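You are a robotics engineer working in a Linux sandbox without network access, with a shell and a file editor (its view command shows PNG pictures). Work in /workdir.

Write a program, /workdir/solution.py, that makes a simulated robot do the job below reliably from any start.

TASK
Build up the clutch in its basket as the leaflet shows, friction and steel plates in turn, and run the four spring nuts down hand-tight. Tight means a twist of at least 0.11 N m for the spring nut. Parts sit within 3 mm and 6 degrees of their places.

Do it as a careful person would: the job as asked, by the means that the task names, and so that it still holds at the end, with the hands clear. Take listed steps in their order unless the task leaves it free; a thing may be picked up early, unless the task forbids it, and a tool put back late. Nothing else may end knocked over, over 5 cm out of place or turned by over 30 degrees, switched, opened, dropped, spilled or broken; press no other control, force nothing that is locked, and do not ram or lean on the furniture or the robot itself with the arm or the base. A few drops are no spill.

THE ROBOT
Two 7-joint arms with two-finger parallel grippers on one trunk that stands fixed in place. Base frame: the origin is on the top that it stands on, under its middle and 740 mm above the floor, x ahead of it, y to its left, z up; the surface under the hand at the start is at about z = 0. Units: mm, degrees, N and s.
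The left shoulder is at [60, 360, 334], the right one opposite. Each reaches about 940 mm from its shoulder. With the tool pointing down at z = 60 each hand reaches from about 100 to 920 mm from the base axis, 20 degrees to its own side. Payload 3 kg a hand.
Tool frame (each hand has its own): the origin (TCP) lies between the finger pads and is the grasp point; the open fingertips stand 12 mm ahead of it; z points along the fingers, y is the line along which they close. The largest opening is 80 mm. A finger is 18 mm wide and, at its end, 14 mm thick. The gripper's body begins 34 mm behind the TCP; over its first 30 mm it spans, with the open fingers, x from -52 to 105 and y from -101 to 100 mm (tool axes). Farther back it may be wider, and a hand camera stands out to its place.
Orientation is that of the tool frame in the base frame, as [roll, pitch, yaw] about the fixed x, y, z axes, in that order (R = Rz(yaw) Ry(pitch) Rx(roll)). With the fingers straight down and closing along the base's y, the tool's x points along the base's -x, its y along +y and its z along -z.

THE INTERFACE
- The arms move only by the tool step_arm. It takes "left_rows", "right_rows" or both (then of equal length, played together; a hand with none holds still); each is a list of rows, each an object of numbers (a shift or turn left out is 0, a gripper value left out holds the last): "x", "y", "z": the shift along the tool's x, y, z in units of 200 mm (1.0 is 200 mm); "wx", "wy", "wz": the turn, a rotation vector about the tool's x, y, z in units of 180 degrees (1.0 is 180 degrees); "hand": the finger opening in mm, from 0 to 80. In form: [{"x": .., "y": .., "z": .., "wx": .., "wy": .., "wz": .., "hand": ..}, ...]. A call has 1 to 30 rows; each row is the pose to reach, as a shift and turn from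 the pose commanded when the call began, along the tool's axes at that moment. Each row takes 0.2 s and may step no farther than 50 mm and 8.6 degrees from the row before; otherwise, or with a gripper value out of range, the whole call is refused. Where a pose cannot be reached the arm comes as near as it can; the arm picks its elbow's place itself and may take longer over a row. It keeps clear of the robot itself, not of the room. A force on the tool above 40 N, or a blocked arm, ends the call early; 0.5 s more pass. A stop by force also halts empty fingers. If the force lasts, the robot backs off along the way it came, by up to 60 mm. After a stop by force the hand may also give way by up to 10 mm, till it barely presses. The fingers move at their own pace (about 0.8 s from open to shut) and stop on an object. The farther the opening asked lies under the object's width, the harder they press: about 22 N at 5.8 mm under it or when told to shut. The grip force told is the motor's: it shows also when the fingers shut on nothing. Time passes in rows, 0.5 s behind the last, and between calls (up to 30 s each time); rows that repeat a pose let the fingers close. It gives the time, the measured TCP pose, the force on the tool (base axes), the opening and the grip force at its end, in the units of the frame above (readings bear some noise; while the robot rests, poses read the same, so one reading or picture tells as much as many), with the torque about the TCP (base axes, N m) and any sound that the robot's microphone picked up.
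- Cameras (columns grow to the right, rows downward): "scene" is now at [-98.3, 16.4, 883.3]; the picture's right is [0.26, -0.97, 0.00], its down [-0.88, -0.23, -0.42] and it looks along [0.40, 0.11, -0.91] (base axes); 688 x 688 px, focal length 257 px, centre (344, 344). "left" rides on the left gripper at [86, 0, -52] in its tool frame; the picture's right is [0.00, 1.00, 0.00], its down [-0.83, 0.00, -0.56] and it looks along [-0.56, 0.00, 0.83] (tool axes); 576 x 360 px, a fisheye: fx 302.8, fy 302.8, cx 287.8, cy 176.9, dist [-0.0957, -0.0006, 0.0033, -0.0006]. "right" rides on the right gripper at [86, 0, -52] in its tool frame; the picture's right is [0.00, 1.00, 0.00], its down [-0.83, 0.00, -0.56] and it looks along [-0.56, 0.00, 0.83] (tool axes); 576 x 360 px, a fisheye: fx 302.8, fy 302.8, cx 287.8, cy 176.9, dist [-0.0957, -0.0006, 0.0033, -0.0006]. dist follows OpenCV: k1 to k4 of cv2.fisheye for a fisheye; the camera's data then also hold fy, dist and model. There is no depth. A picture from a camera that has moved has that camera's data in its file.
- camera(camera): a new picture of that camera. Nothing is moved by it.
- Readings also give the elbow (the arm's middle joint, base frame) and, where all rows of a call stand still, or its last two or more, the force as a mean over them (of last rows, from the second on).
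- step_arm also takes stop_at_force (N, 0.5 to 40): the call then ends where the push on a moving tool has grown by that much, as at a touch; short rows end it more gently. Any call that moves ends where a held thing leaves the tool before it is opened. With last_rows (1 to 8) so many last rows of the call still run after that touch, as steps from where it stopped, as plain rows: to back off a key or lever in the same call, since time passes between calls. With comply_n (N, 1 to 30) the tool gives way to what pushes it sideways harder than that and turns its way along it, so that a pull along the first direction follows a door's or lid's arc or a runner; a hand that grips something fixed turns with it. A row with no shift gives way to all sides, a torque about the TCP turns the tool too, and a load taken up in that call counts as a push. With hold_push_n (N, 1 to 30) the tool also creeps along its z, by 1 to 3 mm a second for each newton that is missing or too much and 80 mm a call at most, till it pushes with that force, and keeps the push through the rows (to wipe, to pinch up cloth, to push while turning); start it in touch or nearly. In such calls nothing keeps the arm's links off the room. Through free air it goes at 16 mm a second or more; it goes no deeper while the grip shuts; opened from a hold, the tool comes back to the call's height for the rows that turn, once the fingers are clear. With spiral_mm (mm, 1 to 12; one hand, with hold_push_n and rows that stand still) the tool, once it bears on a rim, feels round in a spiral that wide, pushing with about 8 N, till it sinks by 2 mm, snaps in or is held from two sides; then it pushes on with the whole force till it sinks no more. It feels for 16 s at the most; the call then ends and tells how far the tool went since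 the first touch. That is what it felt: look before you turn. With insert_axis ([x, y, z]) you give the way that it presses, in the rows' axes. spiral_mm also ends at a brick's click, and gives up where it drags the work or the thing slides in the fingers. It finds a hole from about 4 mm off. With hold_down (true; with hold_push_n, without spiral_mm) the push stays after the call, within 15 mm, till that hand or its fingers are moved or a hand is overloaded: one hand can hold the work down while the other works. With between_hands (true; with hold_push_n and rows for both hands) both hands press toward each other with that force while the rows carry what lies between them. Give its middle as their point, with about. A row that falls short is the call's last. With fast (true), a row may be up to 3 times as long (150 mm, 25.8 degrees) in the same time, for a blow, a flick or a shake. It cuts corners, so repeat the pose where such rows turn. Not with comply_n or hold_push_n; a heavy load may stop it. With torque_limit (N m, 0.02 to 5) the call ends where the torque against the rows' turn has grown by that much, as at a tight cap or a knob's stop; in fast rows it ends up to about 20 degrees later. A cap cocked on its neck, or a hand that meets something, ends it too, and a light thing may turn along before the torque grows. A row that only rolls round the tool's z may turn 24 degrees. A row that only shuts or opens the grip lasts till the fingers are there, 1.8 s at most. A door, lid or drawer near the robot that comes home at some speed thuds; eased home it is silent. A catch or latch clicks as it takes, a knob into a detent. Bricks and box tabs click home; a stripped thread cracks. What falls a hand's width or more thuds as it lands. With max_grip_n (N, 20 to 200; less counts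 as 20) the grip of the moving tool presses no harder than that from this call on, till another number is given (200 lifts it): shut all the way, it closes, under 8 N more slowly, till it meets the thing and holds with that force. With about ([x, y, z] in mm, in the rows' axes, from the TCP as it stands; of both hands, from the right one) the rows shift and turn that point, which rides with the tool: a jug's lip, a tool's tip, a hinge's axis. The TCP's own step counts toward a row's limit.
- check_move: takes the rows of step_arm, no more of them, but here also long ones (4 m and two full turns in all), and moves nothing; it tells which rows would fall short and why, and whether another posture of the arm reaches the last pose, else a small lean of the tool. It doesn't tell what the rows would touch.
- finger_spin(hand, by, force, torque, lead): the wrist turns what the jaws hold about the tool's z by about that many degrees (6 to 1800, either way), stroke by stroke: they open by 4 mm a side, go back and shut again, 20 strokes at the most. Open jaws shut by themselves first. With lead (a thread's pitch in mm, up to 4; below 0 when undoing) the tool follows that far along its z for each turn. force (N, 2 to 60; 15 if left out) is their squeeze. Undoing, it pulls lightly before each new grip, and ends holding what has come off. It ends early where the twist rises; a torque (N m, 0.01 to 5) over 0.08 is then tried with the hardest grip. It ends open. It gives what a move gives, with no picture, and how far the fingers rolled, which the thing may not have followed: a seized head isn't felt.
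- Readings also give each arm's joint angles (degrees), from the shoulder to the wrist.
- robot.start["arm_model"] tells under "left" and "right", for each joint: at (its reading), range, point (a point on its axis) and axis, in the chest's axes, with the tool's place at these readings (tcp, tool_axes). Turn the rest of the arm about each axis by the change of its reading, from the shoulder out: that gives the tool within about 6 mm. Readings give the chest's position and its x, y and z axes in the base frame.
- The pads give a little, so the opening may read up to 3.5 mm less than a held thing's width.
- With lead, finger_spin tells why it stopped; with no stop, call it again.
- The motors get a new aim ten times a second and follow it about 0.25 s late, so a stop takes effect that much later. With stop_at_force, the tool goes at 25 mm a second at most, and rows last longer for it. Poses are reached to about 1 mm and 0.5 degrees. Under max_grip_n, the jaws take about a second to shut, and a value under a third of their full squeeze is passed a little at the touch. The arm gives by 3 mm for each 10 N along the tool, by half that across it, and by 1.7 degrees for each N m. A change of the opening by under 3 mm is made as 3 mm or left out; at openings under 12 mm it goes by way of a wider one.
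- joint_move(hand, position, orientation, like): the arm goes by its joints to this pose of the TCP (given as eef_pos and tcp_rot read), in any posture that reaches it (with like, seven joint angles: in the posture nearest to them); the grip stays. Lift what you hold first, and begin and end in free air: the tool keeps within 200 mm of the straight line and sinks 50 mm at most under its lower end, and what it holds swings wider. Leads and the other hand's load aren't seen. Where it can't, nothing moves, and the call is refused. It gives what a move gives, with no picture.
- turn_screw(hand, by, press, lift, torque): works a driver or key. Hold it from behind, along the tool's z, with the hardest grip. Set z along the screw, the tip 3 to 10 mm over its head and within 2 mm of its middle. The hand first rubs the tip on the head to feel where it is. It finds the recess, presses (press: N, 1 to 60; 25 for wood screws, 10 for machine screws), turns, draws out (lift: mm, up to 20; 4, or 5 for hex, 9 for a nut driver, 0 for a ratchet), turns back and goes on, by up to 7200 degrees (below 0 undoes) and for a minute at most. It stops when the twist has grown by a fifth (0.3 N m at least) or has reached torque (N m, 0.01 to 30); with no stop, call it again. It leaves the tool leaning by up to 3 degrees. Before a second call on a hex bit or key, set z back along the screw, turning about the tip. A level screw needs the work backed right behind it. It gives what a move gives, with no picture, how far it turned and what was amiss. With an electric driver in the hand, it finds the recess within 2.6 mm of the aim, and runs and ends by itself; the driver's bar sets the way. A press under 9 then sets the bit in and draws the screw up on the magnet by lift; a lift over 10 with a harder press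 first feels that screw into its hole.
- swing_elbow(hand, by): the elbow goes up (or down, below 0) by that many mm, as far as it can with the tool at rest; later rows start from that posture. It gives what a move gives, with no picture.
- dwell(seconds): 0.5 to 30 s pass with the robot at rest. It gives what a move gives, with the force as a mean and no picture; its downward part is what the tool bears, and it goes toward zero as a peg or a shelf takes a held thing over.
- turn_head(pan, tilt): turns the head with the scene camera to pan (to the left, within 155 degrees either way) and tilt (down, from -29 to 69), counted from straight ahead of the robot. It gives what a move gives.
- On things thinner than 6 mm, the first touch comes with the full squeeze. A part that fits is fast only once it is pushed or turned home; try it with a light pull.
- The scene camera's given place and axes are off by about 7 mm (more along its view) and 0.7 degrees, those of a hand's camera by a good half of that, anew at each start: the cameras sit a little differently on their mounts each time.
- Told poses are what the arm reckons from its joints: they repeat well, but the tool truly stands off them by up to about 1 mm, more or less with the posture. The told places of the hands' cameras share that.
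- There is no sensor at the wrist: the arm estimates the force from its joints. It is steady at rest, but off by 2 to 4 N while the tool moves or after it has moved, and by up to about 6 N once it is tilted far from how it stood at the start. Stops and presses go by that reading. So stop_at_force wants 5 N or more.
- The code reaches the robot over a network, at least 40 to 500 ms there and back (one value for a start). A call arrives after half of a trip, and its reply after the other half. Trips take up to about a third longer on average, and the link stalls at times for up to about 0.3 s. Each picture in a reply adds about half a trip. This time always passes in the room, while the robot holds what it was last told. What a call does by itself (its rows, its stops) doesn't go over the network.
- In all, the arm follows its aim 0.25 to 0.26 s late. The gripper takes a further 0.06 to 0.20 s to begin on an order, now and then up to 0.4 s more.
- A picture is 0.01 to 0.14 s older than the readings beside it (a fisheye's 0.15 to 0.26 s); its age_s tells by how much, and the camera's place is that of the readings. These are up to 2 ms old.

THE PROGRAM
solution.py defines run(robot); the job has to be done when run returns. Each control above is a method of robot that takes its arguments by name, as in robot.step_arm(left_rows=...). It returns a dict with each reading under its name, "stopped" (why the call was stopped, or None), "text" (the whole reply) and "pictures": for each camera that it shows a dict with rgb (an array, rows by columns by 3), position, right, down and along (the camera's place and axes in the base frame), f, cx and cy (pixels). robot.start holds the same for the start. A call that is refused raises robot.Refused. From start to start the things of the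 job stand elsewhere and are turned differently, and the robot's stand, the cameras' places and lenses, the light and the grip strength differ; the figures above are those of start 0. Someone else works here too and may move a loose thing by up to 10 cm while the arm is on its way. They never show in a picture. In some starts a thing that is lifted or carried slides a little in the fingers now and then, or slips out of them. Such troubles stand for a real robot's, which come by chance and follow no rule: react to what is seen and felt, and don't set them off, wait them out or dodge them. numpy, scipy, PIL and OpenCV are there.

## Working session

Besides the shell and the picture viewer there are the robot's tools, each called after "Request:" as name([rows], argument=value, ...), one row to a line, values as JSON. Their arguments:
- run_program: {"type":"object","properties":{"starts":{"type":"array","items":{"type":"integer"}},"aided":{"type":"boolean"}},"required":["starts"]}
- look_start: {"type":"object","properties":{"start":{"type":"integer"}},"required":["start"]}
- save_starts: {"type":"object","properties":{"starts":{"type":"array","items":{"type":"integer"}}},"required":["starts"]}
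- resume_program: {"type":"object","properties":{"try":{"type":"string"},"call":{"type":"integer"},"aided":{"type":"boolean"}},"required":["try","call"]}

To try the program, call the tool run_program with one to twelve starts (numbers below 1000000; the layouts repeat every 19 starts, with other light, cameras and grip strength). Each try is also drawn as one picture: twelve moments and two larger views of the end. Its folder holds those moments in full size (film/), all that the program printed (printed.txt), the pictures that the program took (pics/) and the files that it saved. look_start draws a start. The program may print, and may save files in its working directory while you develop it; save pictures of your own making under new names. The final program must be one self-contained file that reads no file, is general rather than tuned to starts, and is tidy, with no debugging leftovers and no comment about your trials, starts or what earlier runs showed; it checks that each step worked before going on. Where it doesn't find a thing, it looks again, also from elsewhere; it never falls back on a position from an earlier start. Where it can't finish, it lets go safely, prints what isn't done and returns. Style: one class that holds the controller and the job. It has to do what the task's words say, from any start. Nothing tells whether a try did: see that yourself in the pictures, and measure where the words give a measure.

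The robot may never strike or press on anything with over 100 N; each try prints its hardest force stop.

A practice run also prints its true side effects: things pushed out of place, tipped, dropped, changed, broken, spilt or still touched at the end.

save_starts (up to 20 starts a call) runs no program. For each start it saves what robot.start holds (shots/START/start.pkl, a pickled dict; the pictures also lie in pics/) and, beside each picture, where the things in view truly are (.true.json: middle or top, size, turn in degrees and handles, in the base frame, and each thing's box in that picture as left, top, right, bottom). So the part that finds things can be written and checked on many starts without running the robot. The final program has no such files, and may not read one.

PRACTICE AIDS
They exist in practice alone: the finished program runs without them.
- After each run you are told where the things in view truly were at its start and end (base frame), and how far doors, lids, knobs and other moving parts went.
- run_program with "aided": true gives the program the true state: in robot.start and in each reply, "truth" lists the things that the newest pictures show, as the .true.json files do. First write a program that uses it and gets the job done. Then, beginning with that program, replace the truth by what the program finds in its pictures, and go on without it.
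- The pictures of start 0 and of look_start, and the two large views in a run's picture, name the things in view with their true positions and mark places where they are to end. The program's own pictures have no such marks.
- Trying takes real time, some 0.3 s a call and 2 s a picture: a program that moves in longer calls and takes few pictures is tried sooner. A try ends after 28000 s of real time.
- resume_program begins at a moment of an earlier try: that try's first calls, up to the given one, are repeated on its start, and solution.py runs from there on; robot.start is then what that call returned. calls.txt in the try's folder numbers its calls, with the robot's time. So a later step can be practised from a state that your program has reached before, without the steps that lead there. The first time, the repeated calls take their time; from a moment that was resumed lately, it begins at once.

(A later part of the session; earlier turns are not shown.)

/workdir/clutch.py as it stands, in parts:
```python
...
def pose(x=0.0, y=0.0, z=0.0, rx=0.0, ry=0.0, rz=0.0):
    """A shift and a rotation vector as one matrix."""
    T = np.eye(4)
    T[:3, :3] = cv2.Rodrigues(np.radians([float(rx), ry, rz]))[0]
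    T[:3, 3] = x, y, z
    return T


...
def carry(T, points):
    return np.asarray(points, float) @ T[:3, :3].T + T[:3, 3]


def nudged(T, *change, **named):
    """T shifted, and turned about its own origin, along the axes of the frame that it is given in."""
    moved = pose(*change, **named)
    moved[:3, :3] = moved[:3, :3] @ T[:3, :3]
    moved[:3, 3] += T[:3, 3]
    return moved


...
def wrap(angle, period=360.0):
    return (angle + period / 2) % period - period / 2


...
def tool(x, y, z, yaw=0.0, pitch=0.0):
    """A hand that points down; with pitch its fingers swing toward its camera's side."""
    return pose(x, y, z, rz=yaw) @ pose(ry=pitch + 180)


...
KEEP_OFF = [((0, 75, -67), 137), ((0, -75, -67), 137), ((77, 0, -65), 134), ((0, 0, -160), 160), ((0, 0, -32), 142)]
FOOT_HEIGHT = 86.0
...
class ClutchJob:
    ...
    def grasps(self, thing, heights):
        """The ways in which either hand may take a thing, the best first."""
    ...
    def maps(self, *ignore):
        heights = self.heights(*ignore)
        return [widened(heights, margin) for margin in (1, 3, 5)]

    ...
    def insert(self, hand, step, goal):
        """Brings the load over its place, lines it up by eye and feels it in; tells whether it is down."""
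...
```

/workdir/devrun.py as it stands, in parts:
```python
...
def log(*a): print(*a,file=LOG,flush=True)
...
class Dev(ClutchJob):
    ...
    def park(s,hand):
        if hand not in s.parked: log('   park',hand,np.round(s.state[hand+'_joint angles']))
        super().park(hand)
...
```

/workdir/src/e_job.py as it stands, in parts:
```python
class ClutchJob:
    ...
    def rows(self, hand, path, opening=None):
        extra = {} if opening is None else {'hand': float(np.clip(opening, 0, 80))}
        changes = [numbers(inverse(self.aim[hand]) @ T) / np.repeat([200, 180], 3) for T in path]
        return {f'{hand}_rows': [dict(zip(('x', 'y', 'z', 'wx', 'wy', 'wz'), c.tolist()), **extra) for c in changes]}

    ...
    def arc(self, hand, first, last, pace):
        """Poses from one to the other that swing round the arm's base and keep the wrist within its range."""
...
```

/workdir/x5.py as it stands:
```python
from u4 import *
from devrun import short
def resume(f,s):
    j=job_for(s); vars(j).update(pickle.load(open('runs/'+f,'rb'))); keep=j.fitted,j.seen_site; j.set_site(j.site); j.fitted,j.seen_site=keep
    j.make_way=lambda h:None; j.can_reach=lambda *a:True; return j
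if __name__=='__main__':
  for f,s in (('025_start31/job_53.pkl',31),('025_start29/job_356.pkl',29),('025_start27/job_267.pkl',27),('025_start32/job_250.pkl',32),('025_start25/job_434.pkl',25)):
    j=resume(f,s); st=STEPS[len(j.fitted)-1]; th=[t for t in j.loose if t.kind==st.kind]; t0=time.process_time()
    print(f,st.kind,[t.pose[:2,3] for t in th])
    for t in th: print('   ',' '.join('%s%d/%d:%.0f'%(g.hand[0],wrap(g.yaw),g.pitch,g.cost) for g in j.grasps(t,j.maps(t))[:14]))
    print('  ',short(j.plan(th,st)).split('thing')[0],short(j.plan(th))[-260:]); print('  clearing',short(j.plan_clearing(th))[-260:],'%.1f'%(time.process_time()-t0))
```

```bash
cd /workdir; sed -n '317,416p' v/l.txt | grep -av "sight\|lower\|truth" | cut -c1-200; echo ......; sed -n '442,600p' v/l.txt | cut -c1-210
```

```text
== step 16 nut call 412 t 1192 cpu 41
   plan  -> {pose=<78.6 -246.2 21.4 yaw 74.6 tilt 57.0> pitch=57 width=16.00 cost=44.08 hand=right aim=stand goal=<431.1 -187.9 30.6 yaw 90.0 tilt 57.0>}
   new view415 nut <150.49 -280.38 7.46 yaw 0.2 lean 0.1> share=0.75 range=195.33}
   gone view415 nut <77.83 -248.91 7.31 yaw -0.4 lean 0.1> share=0.61 range=234.23}
   pick  -> False
== step 16 nut call 415 t 1197 cpu 42
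   #416 check {'right hand would fall short': "row 2 (row 2: the arm would meet the robot's body; short by 31.0 mm and 0.0 degrees; another posture of the arm reaches the last pose)"}
   park right [ 36.  14.  37. 162.  -7.  64.   9.]
   #418 t1206 joint_ r [449.7, -450.2, 350.0] F [-3.5, 1.3, 2.5] M [-0.19, -0.37, 0.07] w 58.0 0.1   
   #419 check {'right hand would fall short': "row 4, 5 (row 4: the arm would meet the robot's body; short by 33.0 mm and 0.0 degrees; another posture of the arm reaches the last pose)"}
   #420 check {'right hand would fall short': "row 4, 5 (row 4: the arm would meet the robot's body; short by 58.0 mm and 1.0 degrees; another posture of the arm reaches the last pose)"}
   #421 check {'left hand would fall short': "row 8, 9 (row 8: the arm would meet the robot's body; short by 42.0 mm and 0.0 degrees; another posture of the arm reaches the last pose)"}
   #422 check {'right hand would fall short': "row 4 (row 4: the arm would meet the robot's body; short by 7.0 mm and 0.0 degrees; another posture of the arm reaches the last pose)"}
   #423 check {'left hand would fall short': "row 8, 9 (row 8: the arm would meet the robot's body; short by 51.0 mm and 0.0 degrees; another posture of the arm reaches the last pose)"}
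   #424 check {'right hand would fall short': "row 4, 5 (row 4: the arm would meet the robot's body; short by 36.0 mm and 0.0 degrees; another posture of the arm reaches the last pose)"}
   #425 check {'right hand would fall short': "row 4 (row 4: the arm would meet the robot's body; short by 14.0 mm and 0.0 degrees; another posture of the arm reaches the last pose)"}
   #426 check {'right hand would fall short': "row 4 (row 4: the arm would meet the robot's body; short by 10.0 mm and 0.0 degrees; another posture of the arm reaches the last pose)"}
   #427 check {'left hand would fall short': "row 7, 8, 9 (row 7: the arm would meet the robot's body; short by 12.0 mm and 1.0 degrees; another posture of the arm reaches the last pose)"}
   #428 check {'left hand would fall short': "row 7, 8, 9 (row 7: the arm would meet the robot's body; short by 10.0 mm and 1.0 degrees; another posture of the arm reaches the last pose)"}
   #429 check {'left hand would fall short': "row 8 (row 8: the arm would meet the robot's body; short by 15.0 mm and 0.0 degrees; another posture of the arm reaches the last pose)"}
   #430 check {'left hand would fall short': "row 7, 8, 9 (row 7: the arm would meet the robot's body; short by 15.0 mm and 2.0 degrees; another posture of the arm reaches the last pose)"}
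   #431 check {'left hand would fall short': "row 8, 9 (row 8: the arm would meet the robot's body; short by 35.0 mm and 0.0 degrees; another posture of the arm reaches the last pose)"}
   #432 check {'right hand would fall short': "row 4 (row 4: the arm would meet the robot's body; short by 20.0 mm and 0.0 degrees; another posture of the arm reaches the last pose)"}
   #433 check {'left hand would fall short': "row 8 (row 8: the arm would meet the robot's body; short by 27.0 mm and 0.0 degrees; another posture of the arm reaches the last pose)"}
   #434 check {'right hand would fall short': "row 3, 4, 5 (row 3: the arm would meet the robot's body; short by 7.0 mm and 2.0 degrees; another posture of the arm reaches the last pose)"}
   #435 check {'left hand would fall short': "row 7, 8, 9 (row 7: the arm would meet the robot's body; short by 15.0 mm and 1.0 degrees; another posture of the arm reaches the last pose)"}
   #436 check {'right hand would fall short': "row 4, 5 (row 4: the arm would meet the robot's body; short by 45.0 mm and 0.0 degrees; another posture of the arm reaches the last pose)"}
   #437 check {'left hand would fall short': "row 8 (row 8: the arm would meet the robot's body; short by 9.0 mm and 0.0 degrees; another posture of the arm reaches the last pose)"}
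   #438 check {'left hand would fall short': "row 8, 9 (row 8: the arm would meet the robot's body; short by 50.0 mm and 0.0 degrees; another posture of the arm reaches the last pose)"}
   #439 check {'left hand would fall short': "row 8, 9 (row 8: the arm would meet the robot's body; short by 52.0 mm and 0.0 degrees; another posture of the arm reaches the last pose)"}
   #440 check {'left hand would fall short': "row 8, 9, 11, 12, 13 (row 8: the arm would meet the robot's body; short by 38.0 mm and 0.0 degrees; another posture of the arm reaches the last pose)"}
   #441 check {'left hand would fall short': "row 8, 9 (row 8: the arm would meet the robot's body; short by 53.0 mm and 0.0 degrees; another posture of the arm reaches the last pose)"}
   #442 check {'left hand would fall short': "row 8 (row 8: the arm would meet the robot's body; short by 22.0 mm and 0.0 degrees; another posture of the arm reaches the last pose)"}
   #443 check {'left hand would fall short': "row 8, 11, 12 (row 8: the arm would meet the robot's body; short by 17.0 mm and 0.0 degrees; another posture of the arm reaches the last pose)"}
   plan  -> {pose=<185.3 -89.9 17.6 yaw 178.5 tilt 20.0> pitch=-20 width=16.00 cost=20.36 hand=right aim=lay goal=<378.0 46.2 26.7 yaw 120.0 tilt 20.0>}
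   seen view447 nut <180.32 -88.94 7.96 yaw -179.8 lean 90.2> share=0.46 range=146.13}
   measure_hold  -> <0.02 0.59 10.49 yaw -0.4 lean 69.2>
   pick  -> True
   seen view457 nut <376.60 46.28 16.70 yaw 120.2 lean 90.3> share=0.63 range=144.94}
== step 16 nut call 457 t 1237 cpu 45
   #458 check {'right hand would fall short': "row 4 (row 4: the arm would meet the robot's body; short by 24.0 mm and 0.0 degrees; another posture of the arm reaches the last pose)"}
   park right [  60.   22.  -10.  134.   53.   28. -117.]
   #460 t1246 joint_ r [449.6, -450.0, 349.8] F [-3.1, 0.2, 0.3] M [-0.21, -0.15, 0.01] w 36.8 0.1   
   #461 check {'right hand would fall short': "row 4 (row 4: the arm would meet the robot's body; short by 20.0 mm and 0.0 degrees; another posture of the arm reaches the last pose)"}
   #462 check {'right hand would fall short': "row 4, 5 (row 4: the arm would meet the robot's body; short by 39.0 mm and 0.0 degrees; another posture of the arm reaches the last pose)"}
   #463 check {'left hand would fall short': "row 8, 9 (row 8: the arm would meet the robot's body; short by 42.0 mm and 0.0 degrees; another posture of the arm reaches the last pose)"}
   plan  -> {pose=<152.4 -278.5 23.4 yaw 45.2 tilt 52.0> pitch=52 width=16.00 cost=46.60 hand=right aim=stand goal=<432.5 -188.4 32.4 yaw 60.0 tilt 52.0>}
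   seen view466 nut <150.41 -281.23 7.26 yaw -1.2 lean 0.3> share=0.40 range=177.71}
   #468 t1256 step_a r [153.8, -277.4, 29.1] F [-3.1, -1.3, 0.8] M [0.02, -0.06, 0.4] w 28.8 0.1   {'right hand out of reach, approached as far as the arm can': "row 10 (row 10: the arm would meet the
   new view470 nut <150.19 -281.13 7.30 yaw -1.4 lean 0.4> share=0.55 range=175.82}
   pick  -> False
== step 16 nut call 470 t 1257 cpu 47
   #471 check {'right hand would fall short': "row 2 (row 2: the arm would meet the robot's body; short by 20.0 mm and 0.0 degrees; another posture of the arm reaches the last pose)"}
   park right [ 14.   8.  27. 165.  -6.  60.   4.]
   #473 t1265 joint_ r [449.8, -450.3, 350.0] F [-4.4, 0.6, -0.9] M [-0.3, -0.45, 0.08] w 28.8 0.1   
   #474 check {'right hand would fall short': "row 4 (row 4: the arm would meet the robot's body; short by 22.0 mm and 0.0 degrees; another posture of the arm reaches the last pose)"}
   #475 check {'right hand would fall short': "row 4, 5 (row 4: the arm would meet the robot's body; short by 39.0 mm and 0.0 degrees; another posture of the arm reaches the last pose)"}
   #476 check {'left hand would fall short': "row 8, 9 (row 8: the arm would meet the robot's body; short by 46.0 mm and 0.0 degrees; another posture of the arm reaches the last pose)"}
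   #477 check {'right hand would fall short': "row 4 (row 4: the arm would meet the robot's body; short by 25.0 mm and 0.0 degrees; another posture of the arm reaches the last pose)"}
   #478 check {'left hand would fall short': "row 8, 9 (row 8: the arm would meet the robot's body; short by 51.0 mm and 0.0 degrees; another posture of the arm reaches the last pose)"}
   #479 check {'left hand would fall short': "row 7, 8, 9 (row 7: the arm would meet the robot's body; short by 12.0 mm and 1.0 degrees; another posture of the arm reaches the last pose)"}
   #480 check {'left hand would fall short': "row 7, 8, 9 (row 7: the arm would meet the robot's body; short by 10.0 mm and 1.0 degrees; another posture of the arm reaches the last pose)"}
   #481 check {'left hand would fall short': "row 8, 9 (row 8: the arm would meet the robot's body; short by 38.0 mm and 0.0 degrees; another posture of the arm reaches the last pose)"}
   #482 check {'left hand would fall short': "row 7, 8, 9 (row 7: the arm would meet the robot's body; short by 15.0 mm and 2.0 degrees; another posture of the arm reaches the last pose)"}
   #483 check {'right hand would fall short': "row 4, 5 (row 4: the arm would meet the robot's body; short by 43.0 mm and 0.0 degrees; another posture of the arm reaches the last pose)"}
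   #484 check {'right hand would fall short': "row 4 (row 4: the arm would meet the robot's body; short by 20.0 mm and 0.0 degrees; another posture of the arm reaches the last pose)"}
   #485 check {'left hand would fall short': "row 7, 8, 9 (row 7: the arm would meet the robot's body; short by 15.0 mm and 1.0 degrees; another posture of the arm reaches the last pose)"}
   #486 check {'right hand would fall short': "row 4, 5 (row 4: the arm would meet the robot's body; short by 36.0 mm and 0.0 degrees; another posture of the arm reaches the last pose)"}
   #487 check {'left hand would fall short': "row 8, 9 (row 8: the arm would meet the robot's body; short by 52.0 mm and 0.0 degrees; another posture of the arm reaches the last pose)"}
   #488 check {'left hand would fall short': "row 7, 8, 9 (row 7: the arm would meet the robot's body; short by 4.0 mm and 0.0 degrees; another posture of the arm reaches the last pose)"}
   #489 check {'left hand would fall short': "row 8, 9, 10, 11, 12 (row 8: the arm would meet the robot's body; short by 42.0 mm and 0.0 degrees; another posture of the arm reaches the last pose)"}
   #490 check {'left hand would fall short': "row 8, 11, 12 (row 8: the arm would meet the robot's body; short by 21.0 mm and 0.0 degrees; another posture of the arm reaches the last pose)"}
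   #491 check {'right hand would fall short': "row 4 (row 4: the arm would meet the robot's body; short by 8.0 mm and 0.0 degrees; another posture of the arm reaches the last pose)"}
   #492 check {'right hand would fall short': "row 4 (row 4: the arm would meet the robot's body; short by 14.0 mm and 0.0 degrees; another posture of the arm reaches the last pose)"}
   #493 check {'right hand would fall short': "row 4 (row 4: the arm would meet the robot's body; short by 12.0 mm and 0.0 degrees; another posture of the arm reaches the last pose)"}
   plan  -> {pose=<376.6 46.3 27.0 yaw 120.2 tilt 0.0> pitch=0 width=16.00 cost=12.91 hand=right aim=lay goal=<431.2 49.2 27.3 yaw 30.0 tilt 0.0>}
   seen view496 nut <376.33 46.71 16.70 yaw 120.0 lean 90.1> share=0.53 range=151.71}
   measure_hold  -> <0.20 -0.52 11.27 yaw -4.9 lean 90.3>
   pick  -> True
   #503 t1291 step_a r [430.9, 49.6, 27.2] F [-2.9, 2.0, 2.5] M [-0.37, -0.22, 0.37] w 14.5 41.1  FORCE 
   seen view506 nut <430.61 48.43 16.78 yaw 31.4 lean 90.0> share=0.57 range=150.82}
== step 16 nut call 506 t 1294 cpu 50
   #507 check {'right hand would fall short': 'row 5, 6, 7, 8, 9, 10, 11, 12 (row 5: joint 2, 7 at its end (1 is at the shoulder); short by 2.0 mm and 37.0 degrees; another posture of the arm reaches 
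   park right [ 43.  26.   4. 126.  -4.  28.  20.]
   #509 t1303 joint_ r [449.1, -449.8, 350.4] F [-4.6, 1.9, 2.0] M [-0.52, -0.52, 0.14] w 36.5 0.0   
   #510 check {'right hand would fall short': 'row 6, 7, 8, 9, 10, 11, 12, 13 (row 6: joint 2, 7 at its end (1 is at the shoulder); short by 12.0 mm and 36.0 degrees; another posture of the arm reache
   plan  -> {pose=<434.7 51.0 25.9 yaw -148.6 tilt 28.0> pitch=-28 width=16.00 cost=29.77 hand=left aim=stand goal=<431.2 -38.9 24.9 yaw -90.0 tilt 52.0>}
   seen view513 nut <430.48 48.88 16.25 yaw 31.3 lean 89.9> share=0.66 range=138.11}
   measure_hold  -> <-0.2 0.4 10.3 yaw 179.8 tilt 62.0>
   pick  -> True
   seen view523 nut <430.36 -33.79 16.29 yaw -1.5 lean 0.1> share=0.63 range=162.52}
== step 16 nut call 523 t 1328 cpu 52
   park left [ 76.  54. -24.  83.  -9.  90. -33.]
......
== step 17 nut call 558 t 1586 cpu 55
   #559 check {'right hand would fall short': "row 4 (row 4: the arm would meet the robot's body; short by 24.0 mm and 0.0 degrees; another posture of the arm reaches the last pose)"}
   park right [ 42.  18.  26. 128. -14.  36. -57.]
   #561 t1594 joint_ r [449.8, -450.2, 349.7] F [-2.6, 2.8, -0.2] M [-0.68, -0.16, 0.07] w 28.5 0.1   
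   #562 check {'right hand would fall short': "row 4 (row 4: the arm would meet the robot's body; short by 20.0 mm and 0.0 degrees; another posture of the arm reaches the last pose)"}
   #563 check {'right hand would fall short': "row 4, 5 (row 4: the arm would meet the robot's body; short by 36.0 mm and 0.0 degrees; another posture of the arm reaches the last pose)"}
   #564 check {'left hand would fall short': "row 8, 9 (row 8: the arm would meet the robot's body; short by 40.0 mm and 0.0 degrees; another posture of the arm reaches the last pose)"}
   #565 check {'right hand would fall short': "row 4 (row 4: the arm would meet the robot's body; short by 22.0 mm and 0.0 degrees; another posture of the arm reaches the last pose)"}
   #566 check {'left hand would fall short': "row 8, 9 (row 8: the arm would meet the robot's body; short by 49.0 mm and 0.0 degrees; another posture of the arm reaches the last pose)"}
   #567 check {'left hand would fall short': "row 7, 8, 9 (row 7: the arm would meet the robot's body; short by 10.0 mm and 1.0 degrees; another posture of the arm reaches the last pose)"}
   #568 check {'left hand would fall short': "row 7, 8, 9 (row 7: the arm would meet the robot's body; short by 10.0 mm and 1.0 degrees; another posture of the arm reaches the last pose)"}
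   #569 check {'left hand would fall short': "row 8, 9 (row 8: the arm would meet the robot's body; short by 33.0 mm and 0.0 degrees; another posture of the arm reaches the last pose)"}
   #570 check {'left hand would fall short': "row 7, 8, 9 (row 7: the arm would meet the robot's body; short by 13.0 mm and 2.0 degrees; another posture of the arm reaches the last pose)"}
   #571 check {'right hand would fall short': "row 4, 5 (row 4: the arm would meet the robot's body; short by 39.0 mm and 0.0 degrees; another posture of the arm reaches the last pose)"}
   #572 check {'right hand would fall short': "row 4 (row 4: the arm would meet the robot's body; short by 14.0 mm and 0.0 degrees; another posture of the arm reaches the last pose)"}
   #573 check {'left hand would fall short': "row 7, 8, 9 (row 7: the arm would meet the robot's body; short by 13.0 mm and 1.0 degrees; another posture of the arm reaches the last pose)"}
   #574 check {'right hand would fall short': "row 4, 5 (row 4: the arm would meet the robot's body; short by 31.0 mm and 0.0 degrees; another posture of the arm reaches the last pose)"}
   #575 check {'left hand would fall short': "row 8, 9 (row 8: the arm would meet the robot's body; short by 48.0 mm and 0.0 degrees; another posture of the arm reaches the last pose)"}
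   #576 check {'left hand would fall short': "row 8, 9 (row 8: the arm would meet the robot's body; short by 52.0 mm and 0.0 degrees; another posture of the arm reaches the last pose)"}
   #577 check {'left hand would fall short': "row 8, 9, 10, 11, 12 (row 8: the arm would meet the robot's body; short by 35.0 mm and 0.0 degrees; another posture of the arm reaches the last pose)"}
   #578 check {'left hand would fall short': "row 8, 11, 12, 13 (row 8: the arm would meet the robot's body; short by 16.0 mm and 0.0 degrees; another posture of the arm reaches the last pose)"}
   #579 check {'right hand would fall short': "row 4 (row 4: the arm would meet the robot's body; short by 5.0 mm and 0.0 degrees; another posture of the arm reaches the last pose)"}
   #580 check {'right hand would fall short': "row 4 (row 4: the arm would meet the robot's body; short by 12.0 mm and 0.0 degrees; another posture of the arm reaches the last pose)"}
   #581 check {'right hand would fall short': "row 4 (row 4: the arm would meet the robot's body; short by 8.0 mm and 0.0 degrees; another posture of the arm reaches the last pose)"}
   #582 check {'left hand would fall short': "row 8, 9 (row 8: the arm would meet the robot's body; short by 40.0 mm and 0.0 degrees; another posture of the arm reaches the last pose)"}
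   #583 check {'right hand would fall short': "row 4 (row 4: the arm would meet the robot's body; short by 22.0 mm and 0.0 degrees; another posture of the arm reaches the last pose)"}
   #584 check {'left hand would fall short': "row 8, 9 (row 8: the arm would meet the robot's body; short by 49.0 mm and 0.0 degrees; another posture of the arm reaches the last pose)"}
   #585 check {'left hand would fall short': "row 8, 9 (row 8: the arm would meet the robot's body; short by 33.0 mm and 0.0 degrees; another posture of the arm reaches the last pose)"}
   #586 check {'right hand would fall short': "row 4, 5 (row 4: the arm would meet the robot's body; short by 39.0 mm and 0.0 degrees; another posture of the arm reaches the last pose)"}
   #587 check {'right hand would fall short': "row 4 (row 4: the arm would meet the robot's body; short by 14.0 mm and 0.0 degrees; another posture of the arm reaches the last pose)"}
   #588 check {'right hand would fall short': "row 4, 5 (row 4: the arm would meet the robot's body; short by 31.0 mm and 0.0 degrees; another posture of the arm reaches the last pose)"}
   #589 check {'left hand would fall short': "row 8, 9 (row 8: the arm would meet the robot's body; short by 48.0 mm and 0.0 degrees; another posture of the arm reaches the last pose)"}
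   #590 check {'left hand would fall short': "row 8, 9 (row 8: the arm would meet the robot's body; short by 52.0 mm and 0.0 degrees; another posture of the arm reaches the last pose)"}
   #591 check {'left hand would fall short': "row 8, 9 (row 8: the arm would meet the robot's body; short by 35.0 mm and 0.0 degrees; another posture of the arm reaches the last pose)"}
   #592 check {'left hand would fall short': "row 8 (row 8: the arm would meet the robot's body; short by 16.0 mm and 0.0 degrees; another posture of the arm reaches the last pose)"}
   #593 check {'right hand would fall short': "row 4 (row 4: the arm would meet the robot's body; short by 5.0 mm and 0.0 degrees; another posture of the arm reaches the last pose)"}
   #594 check {'right hand would fall short': "row 4 (row 4: the arm would meet the robot's body; short by 12.0 mm and 0.0 degrees; another posture of the arm reaches the last pose)"}
   #595 check {'right hand would fall short': "row 4 (row 4: the arm would meet the robot's body; short by 8.0 mm and 0.0 degrees; another posture of the arm reaches the last pose)"}
   plan  -> None
   plan_clearing  -> None
== AFRESH nut 595
   perched  -> None
   perched  -> None
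   perched  -> None
   park right [ 23.  19.  13. 115.  -4.  80.   3.]
   #611 t1636 joint_ r [449.6, -450.1, 349.7] F [-2.4, 0.6, 1.1] M [-0.08, -0.24, 0.15] w 80.0 0.1   
   new view603 nut <150.75 -281.00 7.46 yaw 0.0 lean 0.1> share=0.66 range=323.32}
   new view605 pin <342.81 -172.77 17.00 yaw 153.2 lean 90.0> share=0.43 range=333.88}
   new view605 bearing <358.33 -69.15 13.29 yaw -0.6 lean 0.1> share=0.40 range=333.38}
== step 17 nut call 617 t 1645 cpu 61
   park left [-11.  10.  23. 129.  -3.  72.   3.]
   #619 t1652 joint_ l [400.3, 598.4, 399.9] F [0.2, 0.9, 1.0] M [-0.13, -0.16, 0.03] w 79.5 0.0   
   #620 check {'right hand would fall short': "row 4, 5 (row 4: the arm would meet the robot's body; short by 34.0 mm and 0.0 degrees; another posture of the arm reaches the last pose)"}
   #621 check {'right hand would fall short': "row 3, 4, 5 (row 3: the arm would meet the robot's body; short by 8.0 mm and 2.0 degrees; another posture of the arm reaches the last pose)"}
   #622 check {'left hand would fall short': "row 8, 9 (row 8: the arm would meet the robot's body; short by 39.0 mm and 0.0 degrees; another posture of the arm reaches the last pose)"}
   #623 check {'left hand would fall short': "row 8, 9 (row 8: the arm would meet the robot's body; short by 49.0 mm and 0.0 degrees; another posture of the arm reaches the last pose)"}
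   #624 check {'right hand would fall short': "row 4, 5 (row 4: the arm would meet the robot's body; short by 38.0 mm and 0.0 degrees; another posture of the arm reaches the last pose)"}
   #625 check {'left hand would fall short': "row 7, 8, 9 (row 7: the arm would meet the robot's body; short by 10.0 mm and 1.0 degrees; another posture of the arm reaches the last pose)"}
   #626 check {'left hand would fall short': "row 7, 8, 9 (row 7: the arm would meet the robot's body; short by 10.0 mm and 1.0 degrees; another posture of the arm reaches the last pose)"}
   #627 check {'left hand would fall short': "row 8 (row 8: the arm would meet the robot's body; short by 12.0 mm and 0.0 degrees; another posture of the arm reaches the last pose)"}
   #628 check {'left hand would fall short': "row 7, 8, 9 (row 7: the arm would meet the robot's body; short by 13.0 mm and 2.0 degrees; another posture of the arm reaches the last pose)"}
   #629 check {'left hand would fall short': "row 8, 9 (row 8: the arm would meet the robot's body; short by 32.0 mm and 0.0 degrees; another posture of the arm reaches the last pose)"}
   #630 check {'right hand would fall short': "row 4 (row 4: the arm would meet the robot's body; short by 17.0 mm and 0.0 degrees; another posture of the arm reaches the last pose)"}
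   #631 check {'left hand would fall short': "row 8 (row 8: the arm would meet the robot's body; short by 26.0 mm and 0.0 degrees; another posture of the arm reaches the last pose)"}
   #632 check {'right hand would fall short': "row 3, 4, 5 (row 3: the arm would meet the robot's body; short by 14.0 mm and 3.0 degrees; another posture of the arm reaches the last pose)"}
   #633 check {'left hand would fall short': "row 7, 8, 9 (row 7: the arm would meet the robot's body; short by 13.0 mm and 1.0 degrees; another posture of the arm reaches the last pose)"}
   #634 check {'right hand would fall short': "row 4, 5 (row 4: the arm would meet the robot's body; short by 50.0 mm and 0.0 degrees; another posture of the arm reaches the last pose)"}
   #635 check {'left hand would fall short': "row 8 (row 8: the arm would meet the robot's body; short by 7.0 mm and 0.0 degrees; another posture of the arm reaches the last pose)"}
   #636 check {'left hand would fall short': "row 8, 9 (row 8: the arm would meet the robot's body; short by 47.0 mm and 0.0 degrees; another posture of the arm reaches the last pose)"}
   #637 check {'left hand would fall short': "row 7, 8, 9 (row 7: the arm would meet the robot's body; short by 7.0 mm and 1.0 degrees; another posture of the arm reaches the last pose)"}
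   #638 check {'left hand would fall short': "row 8, 9, 11, 12, 13 (row 8: the arm would meet the robot's body; short by 50.0 mm and 0.0 degrees; another posture of the arm reaches the last pose)"}
   #639 check {'left hand would fall short': "row 8 (row 8: the arm would meet the robot's body; short by 19.0 mm and 0.0 degrees; another posture of the arm reaches the last pose)"}
   #640 check {'left hand would fall short': "row 7, 8, 9 (row 7: the arm would meet the robot's body; short by 4.0 mm and 0.0 degrees; another posture of the arm reaches the last pose)"}
   #641 check {'left hand would fall short': "row 8, 11, 12 (row 8: the arm would meet the robot's body; short by 17.0 mm and 0.0 degrees; another posture of the arm reaches the last pose)"}
   #642 check {'right hand would fall short': "row 4 (row 4: the arm would meet the robot's body; short by 6.0 mm and 0.0 degrees; another posture of the arm reaches the last pose)"}
   #643 check {'right hand would fall short': "row 4 (row 4: the arm would meet the robot's body; short by 12.0 mm and 0.0 degrees; another posture of the arm reaches the last pose)"}
   #644 check {'right hand would fall short': "row 4 (row 4: the arm would meet the robot's body; short by 8.0 mm and 0.0 degrees; another posture of the arm reaches the last pose)"}
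   #645 check {'left hand would fall short': "row 8, 9 (row 8: the arm would meet the robot's body; short by 39.0 mm and 0.0 degrees; another posture of the arm reaches the last pose)"}
   #646 check {'left hand would fall short': "row 8, 9 (row 8: the arm would meet the robot's body; short by 49.0 mm and 0.0 degrees; another posture of the arm reaches the last pose)"}
   #647 check {'right hand would fall short': "row 4, 5, 9, 10 (row 4: the arm would meet the robot's body; short by 38.0 mm and 0.0 degrees; another posture of the arm reaches the last pose)"}
   #648 check {'left hand would fall short': "row 8 (row 8: the arm would meet the robot's body; short by 12.0 mm and 0.0 degrees; another posture of the arm reaches the last pose)"}
   #649 check {'left hand would fall short': "row 8, 9 (row 8: the arm would meet the robot's body; short by 32.0 mm and 0.0 degrees; another posture of the arm reaches the last pose)"}
   #650 check {'right hand would fall short': "row 4, 10, 11 (row 4: the arm would meet the robot's body; short by 17.0 mm and 0.0 degrees; another posture of the arm reaches the last pose)"}
   #651 check {'left hand would fall short': "row 8 (row 8: the arm would meet the robot's body; short by 26.0 mm and 0.0 degrees; another posture of the arm reaches the last pose)"}
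   #652 check {'right hand would fall short': "row 3, 4, 5, 9, 10 (row 3: the arm would meet the robot's body; short by 14.0 mm and 3.0 degrees; another posture of the arm reaches the last pose)"}
   #653 check {'right hand would fall short': "row 4, 5, 10, 11 (row 4: the arm would meet the robot's body; short by 50.0 mm and 0.0 degrees; another posture of the arm reaches the last pose)"}
   #654 check {'left hand would fall short': "row 8 (row 8: the arm would meet the robot's body; short by 7.0 mm and 0.0 degrees; another posture of the arm reaches the last pose)"}
   #655 check {'left hand would fall short': "row 8, 9 (row 8: the arm would meet the robot's body; short by 47.0 mm and 0.0 degrees; another posture of the arm reaches the last pose)"}
   #656 check {'left hand would fall short': "row 7, 8, 9 (row 7: the arm would meet the robot's body; short by 7.0 mm and 1.0 degrees; another posture of the arm reaches the last pose)"}
   #657 check {'left hand would fall short': "row 8, 9 (row 8: the arm would meet the robot's body; short by 50.0 mm and 0.0 degrees; another posture of the arm reaches the last pose)"}
   #658 check {'left hand would fall short': "row 8 (row 8: the arm would meet the robot's body; short by 19.0 mm and 0.0 degrees; another posture of the arm reaches the last pose)"}
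   #659 check {'left hand would fall short': "row 7, 8, 9 (row 7: the arm would meet the robot's body; short by 4.0 mm and 0.0 degrees; another posture of the arm reaches the last pose)"}
   #660 check {'left hand would fall short': "row 8 (row 8: the arm would meet the robot's body; short by 17.0 mm and 0.0 degrees; another posture of the arm reaches the last pose)"}
   #661 check {'right hand would fall short': "row 4, 9, 10 (row 4: the arm would meet the robot's body; short by 6.0 mm and 0.0 degrees; another posture of the arm reaches the last pose)"}
   #662 check {'right hand would fall short': "row 4, 9, 10 (row 4: the arm would meet the robot's body; short by 12.0 mm and 0.0 degrees; another posture of the arm reaches the last pose)"}
   #663 check {'right hand would fall short': "row 4, 10, 11 (row 4: the arm would meet the robot's body; short by 8.0 mm and 0.0 degrees; another posture of the arm reaches the last pose)"}
   plan  -> None
   plan_clearing  -> None
== AFRESH nut 663
   perched  -> nut <304.51 104.87 105.01 yaw -1.4 lean 8.2> share=0.31 high=2.91}
   lower right -> 0.27
   take_again right -> False
   perched  -> nut <304.47 104.77 104.89 yaw -1.2 lean 7.3> share=0.36 high=2.79}
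   lower right -> -0.13
   take_again right -> False
   perched  -> nut <305.33 105.39 105.21 yaw -1.6 lean 7.6> share=0.31 high=3.11}
   lower right -> 0.25
   take_again right -> False
   perched  -> nut <304.23 105.31 104.32 yaw -1.3 lean 8.5> share=0.31 high=2.22}
   lower right -> 0.48
   take_again right -> False
== AFRESH nut 691
   perched  -> nut <304.33 104.79 104.90 yaw -1.2 lean 7.7> share=0.31 high=2.80}
   lower right -> -0.03
   take_again right -> False
   perched  -> nut <304.63 104.83 104.52 yaw -1.1 lean 7.9> share=0.34 high=2.42}
   lower right -> 0.15
   take_again right -> False
   perched  -> nut <305.34 105.65 104.46 yaw -1.1 lean 7.4> share=0.34 high=2.36}
   lower right -> -0.30
   take_again right -> False
   perched  -> nut <305.77 104.92 105.77 yaw -1.3 lean 7.3> share=0.33 high=3.67}
   lower right -> -0.22
   take_again right -> False
   park right [ 16.  12.  44. 136.  -6.  30. -71.]
   #721 t1755 joint_ r [449.5, -449.5, 349.7] F [-3.6, 2.1, 0.8] M [-0.59, -0.25, 0.04] w 29.0 0.1   
```

View /workdir/runs/042_start82/film.png

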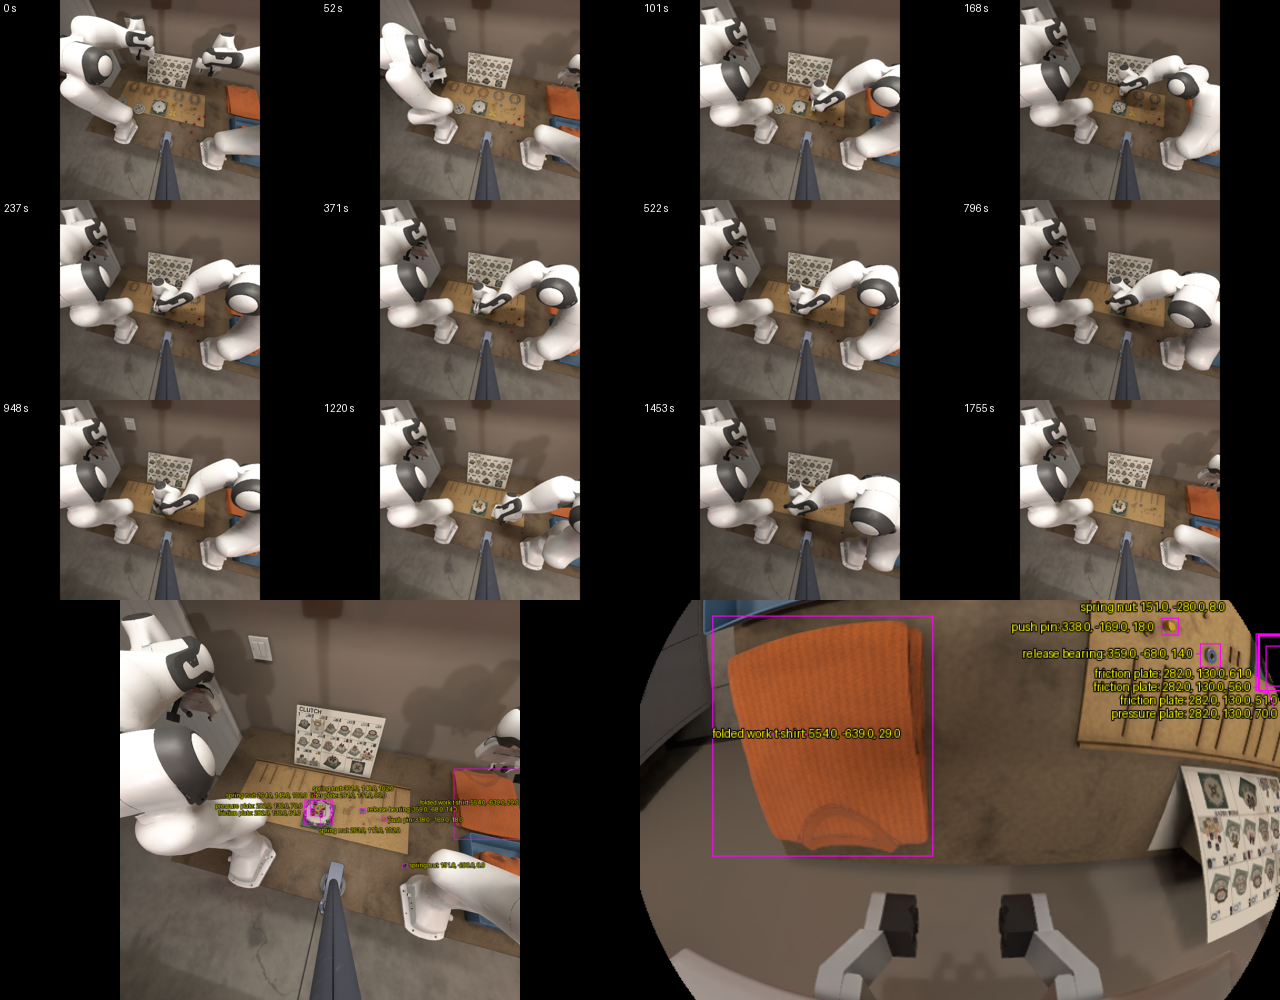

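```bash
cd /workdir; cat u4.py | head -30; cat > z7.py <<'P'
from x5 import *
j=resume('042_start82/job_558.pkl',6)
t=[t for t in j.loose if t.kind=='nut'][0]; print(t.pose[:3,3],j.base)
def gaps(T): return [round(min(np.linalg.norm(carry(T, p) - [*b[:2], FOOT_HEIGHT]) - d for b in j.base.values()),1) for p,d in KEEP_OFF]
for g in j.grasps(t,j.maps(t)):
    if g.hand=='right': print(g.hand,'%.0f'%wrap(g.yaw),g.pitch,'%.0f'%g.cost,g.pose[:3,3].round(1),np.array(gaps(g.pose)))
P
python3 z7.py
```

```text
from dw import *
def job_for(s):
    st=pickle.load(open(f'shots/{s%19}/start.pkl','rb')); return ClutchJob(Record(start=st))
if __name__=='__main__':
  ims=[]
  for s in map(int,sys.argv[1:]):
    j=job_for(s); R=pics(s,'right',False); L=pics(s,'left',False); t=time.process_time()
    T=j.find_basket(R[2:4]); print(s,'basket',numbers(T),'%.1f'%(time.process_time()-t)); j.set_site(T)
    for h,V in (('right',R[4:]),('left',L[2:])):
        ok=j.solve_mount(h,V); print(h,ok,'%.2f'%abs(numbers(j.mount[h])-MOUNTS[s,h]).max(),end=' ')
    for v in R[:4]+L[:2]+R[4:]+L[2:]:
        v.eye=inverse(v.told@j.mount[v.hand]); j.notice(v)
    print('%.1f s'%(time.process_time()-t))
    for th in j.loose:
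        c=[(np.linalg.norm(p-th.pose[:3,3]),p,y) for n,p,y,_ in TR[s] if n==th.kind]; d,p,y=min(c,key=lambda a:a[0]) if c else (999,0,0)
        per=PARTS[th.kind].period
        if (d>3 and th.kind!='nut') or th.share<0.5 or lean(th.pose)>20: print('   %-15s'%th.kind,th.pose[:3,3],'lean %.0f axis %s share %.2f range %.0f'%(lean(th.pose),th.pose[:2,2],th.share,th.range),'err %.1f'%d,('%.1f'%wrap(heading(th.pose)-y,per)) if per else '')
    print({k:j.missing(k) for k in PARTS if j.missing(k)})
    ims+=[overlay(v,[(PARTS[t.kind],t.pose) for t in j.loose],800,whole=True) for v in R[:2]]
  sheet(ims,2)
[ 150.19 -281.13    7.3 ] {'right': array([  60. , -360.1,  334.2]), 'left': array([ 60. , 359.9, 334.2])}
right 74 57 35 [ 151.  -278.4   21.3] [26.1 77.2  3.8 87.8 11.3]
right 89 57 40 [ 150.3 -278.3   21.3] [ 6.6 80.   1.5 76.4  7.3]
right 74 52 49 [ 150.9 -278.6   21.7] [21.7 73.9 -3.4 81.2  8.9]
right 89 52 55 [ 150.3 -278.5   21.7] [ 2.2 77.1 -4.4 70.2  5.2]
right 14 52 55 [ 152.8 -280.5   23.4] [71.9 27.3 -2.7 84.1  9.4]
right -1 52 62 [ 152.9 -281.2   23.4] [76.3  8.4 -3.6 74.4  6. ]
right 44 52 89 [ 152.1 -279.3   23.4] [52.9 56.8 -2.  91.2 11.9]
right 59 52 89 [ 151.6 -278.8   23.4] [38.6 67.  -2.3 88.4 10.9]
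right 29 52 90 [ 152.5 -279.8   23.4] [64.1 43.5 -2.2 89.7 11.4]
```

```bash
cd /workdir; cat > probe8.py <<'P'
from devrun import *
import re
def hook(j):
    j.park('left'); j.park('right'); b=j.base['right']; out=[]
    for hand,bearing in (('right',41),('right',75),('right',10),('left',41),('left',75)):
      for pitch in (47,52,57,62,67,-28,-33):
        row=[]
        for off in (-50,-35,-20,0,20,35,50):
            yaw=bearing+off+(180 if pitch<0 else 0); rs=np.arange(160,85,-4.)
            Ts=[tool(*(b[:2]+r*pose(rz=bearing)[:2,0]),22,yaw,pitch) for r in rs]
            up=nudged(Ts[0],*(60*pose(rz=bearing)[:2,0]),80)
            lead=j.arc(hand,j.aim[hand],up,200)[-10:]
            try: r=j.robot.r.check_move(**j.rows(hand,lead+Ts))
            except j.robot.Refused as e: row.append('ref'); continue
            txt=' '.join(str(v) for k,v in r.items() if 'fall short' in k)
            if not txt: row.append('  all   '); continue
            bad=[int(n)-len(lead)-1 for n in re.findall(r'\d+',txt.split('(')[0])]; bad=[k for k in bad if k>=0]
            k=min(bad) if bad else len(rs)-1
            gaps=[min(np.linalg.norm(carry(Ts[k], p) - [*b[:2], FOOT_HEIGHT]) - d for p,d in KEEP_OFF)]
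            row.append('%3d/%3d%s'%(rs[k],gaps[0],'b' if 'body' in txt else 'j' if 'joint' in txt else '?'))
            out.append((hand,bearing,pitch,off,Ts[k],txt))
        log('GRID',hand,bearing,pitch,' '.join(row))
    pickle.dump(out,open('grid.pkl','wb'))
P
cat > solution.py <<'P'
import sys; sys.path.insert(0,'/workdir')
import devrun, probe8
def run(robot): devrun.run(robot,hook=probe8.hook)
P
```

```text
(no output)
```

Request:
run_program(starts=[6])

```text
start 6: the program ran to its end; ended at 60 s after 249 calls; force stops 0; side effects: none; picture: runs/043_start6/film.png
truly, at the start (base frame, mm): thrust washer middle [340.0, 5.0, 18.0], turned -90.0 degrees; clutch hub middle [233.0, 312.0, 39.0], turned 89.0 degrees; friction plate middle [460.0, 450.0, 18.0], turned -90.0 degrees; steel plate middle [460.0, -30.0, 17.0], turned -90.0 degrees; friction plate middle [460.0, 290.0, 18.0], turned -90.0 degrees; steel plate middle [460.0, -190.0, 17.0], turned -90.0 degrees; friction plate middle [460.0, 130.0, 18.0], turned -90.0 degrees; pressure plate middle [262.0, 510.0, 17.0], turned -35.0 degrees; lifter plate middle [260.0, -5.0, 14.0], turned -90.0 degrees; clutch spring middle [259.0, -241.0, 21.0], turned 167.0 degrees; clutch spring middle [296.0, -289.0, 21.0], turned 102.0 degrees; clutch spring middle [131.0, -189.0, 12.0], turned -143.0 degrees; clutch spring middle [201.0, -203.0, 21.0], turned 161.0 degrees; release bearing middle [359.0, -68.0, 14.0], turned -27.0 degrees; push pin middle [338.0, -169.0, 18.0], turned -1.0 degrees; spring nut middle [181.0, -88.0, 8.0], turned 90.0 degrees
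truly, at the end (base frame, mm): thrust washer middle [340.0, 5.0, 18.0], turned -90.0 degrees; clutch hub middle [233.0, 312.0, 39.0], turned 89.0 degrees; friction plate middle [460.0, 450.0, 18.0], turned -90.0 degrees; steel plate middle [460.0, -30.0, 17.0], turned -90.0 degrees; friction plate middle [460.0, 290.0, 18.0], turned -90.0 degrees; steel plate middle [460.0, -190.0, 17.0], turned -90.0 degrees; friction plate middle [460.0, 130.0, 18.0], turned -90.0 degrees; pressure plate middle [262.0, 510.0, 17.0], turned -35.0 degrees; lifter plate middle [260.0, -5.0, 14.0], turned -90.0 degrees; clutch spring middle [259.0, -241.0, 21.0], turned 167.0 degrees; clutch spring middle [296.0, -289.0, 21.0], turned 102.0 degrees; clutch spring middle [131.0, -189.0, 12.0], turned -143.0 degrees; clutch spring middle [201.0, -203.0, 21.0], turned 161.0 degrees; release bearing middle [359.0, -68.0, 14.0], turned -27.0 degrees; push pin middle [338.0, -169.0, 18.0], turned -1.0 degrees; spring nut middle [161.0, -112.0, 8.0], turned -161.0 degrees
fitted -1 calls 4 t 10 cpu 2 mem 143
```

```bash
cd /workdir; grep -a "GRID\|Trace\|Error" runs/043_start6/log.txt
```

```text
GRID right 41 47 136/  3b 132/  0b 132/ -1b 128/ -5b 132/ -1b 132/  0b 136/  3b
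GRID right 41 52 136/  8b 124/ -1b 124/ -1b 120/ -4b 124/ -1b 124/ -1b 136/  8b
GRID right 41 57 136/ 12b 120/  1b 116/ -1b 112/ -4b 116/ -1b 120/  1b 136/ 12b
GRID right 41 62 132/ 12b 120/  8b 104/ -5b 100/ -7b 104/ -5b 120/  8b 136/ 15b
GRID right 41 67 132/ 16b 116/  8b 104/  0b  92/-10b 104/  0b 120/ 11b 132/ 16b
GRID right 41 -28 144/ -7j 160/ 26b 160/ 35b 160/ 36b 160/ 35b 160/ 26b 148/ -4b
GRID right 41 -33 140/ -6b 160/ 31b 124/  3j 144/ 23b 144/ 22b 160/ 31b 144/ -2b
GRID right 75 47 136/  3b 128/ -4b 132/ -1b 128/ -5b 132/ -1b 132/  0b 160/ 23b
GRID right 75 52 136/  8b 124/ -1b 124/ -1b 120/ -4b 120/ -5b 160/ 33b 160/ 27b
GRID right 75 57 136/ 12b 120/  1b 112/ -4b 108/ -8b 112/ -4b 160/ 40b 160/ 31b
GRID right 75 62 136/ 15b 120/  8b 104/ -5b 100/ -7b 104/ -5b 160/ 47b 160/ 34b
GRID right 75 67 132/ 16b 120/ 11b 104/  0b  92/-10b 100/ -3b 160/ 49b 160/ 38b
GRID right 75 -28 148/ -4j 160/ 26j 160/ 35j 160/ 36b 160/ 35b 160/ 26b 148/ -4b
GRID right 75 -33 144/ -2j 160/ 31j 160/ 38j 160/ 39b 160/ 38b 160/ 31b 144/ -2b
GRID right 10 47 132/  0b 128/ -4b 128/ -5b 128/ -5b 128/ -5b 128/ -4b 136/  3b
GRID right 10 52 132/  4b 120/ -5b 120/ -5b 120/ -4b 120/ -5b 120/ -5b 136/  8b
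GRID right 10 57 132/  9b 116/ -2b 112/ -4b 108/ -8b 112/ -4b 120/  1b 136/ 12b
GRID right 10 62 128/  9b 112/  0b 104/ -5b 100/ -7b 104/ -5b 120/  8b 136/ 15b
GRID right 10 67 128/ 13b 112/  4b 100/ -3b  92/-10b 104/  0b 120/ 11b 132/ 16b
GRID right 10 -28 144/ -7j 136/  5j 144/ 20j 160/ 36b 160/ 35b 160/ 26b 148/ -4b
GRID right 10 -33 136/ -9b 124/  1b 124/  3j 132/ 11b 148/ 26b 148/ 21b 144/ -2b
GRID left 41 47 132/  0b 128/ -4b 128/ -5b 128/ -5b 128/ -5b 128/ -4b 136/  3j
GRID left 41 52 132/  4b 124/ -1b 120/ -5b 120/ -4b 120/ -5b 124/ -1b 136/  8b
GRID left 41 57 132/  9b 116/ -2b 112/ -4b 108/ -8b 112/ -4b 120/  1b 132/  9b
GRID left 41 62 132/ 12b 116/  4b 104/ -5b 100/ -7b 104/ -5b 116/  4b 148/ 25j
GRID left 41 67 128/ 13b 112/  4b 100/ -3b  92/-10b 100/ -3b 160/ 49b 160/ 38b
GRID left 41 -28 160/  5? 128/  0b 128/  4b 124/  1b 128/  4b 128/  0b 148/ -4b
GRID left 41 -33 160/ 10? 124/  1b 120/  0b 116/ -3b 120/  0b 124/  1b 144/ -2b
GRID left 75 47 136/  3b 128/ -4b 160/ 25j 128/ -5b 160/ 25j 160/ 26b 160/ 23b
GRID left 75 52 136/  8b 120/ -5b 160/ 33j 160/ 33b 160/ 33b 160/ 33b 160/ 27b
GRID left 75 57 132/  9b 120/  1b 160/ 41b 160/ 42b 160/ 41b 160/ 40b 160/ 31b
GRID left 75 62 132/ 12b 116/  4b 104/ -5b 160/ 50b 160/ 49b 160/ 47b 160/ 34b
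GRID left 75 67 132/ 16b 116/  8b 104/  0b  92/-10b 160/ 52b 160/ 49b 160/ 38b
GRID left 75 -28 148/ -4b 128/  0b 128/  4b 124/  1b 160/ 35b 128/  0b 144/ -7b
GRID left 75 -33 144/ -2b 124/  1b 120/  0? 120/  0b 152/ 30? 124/  1b 144/ -2b
```

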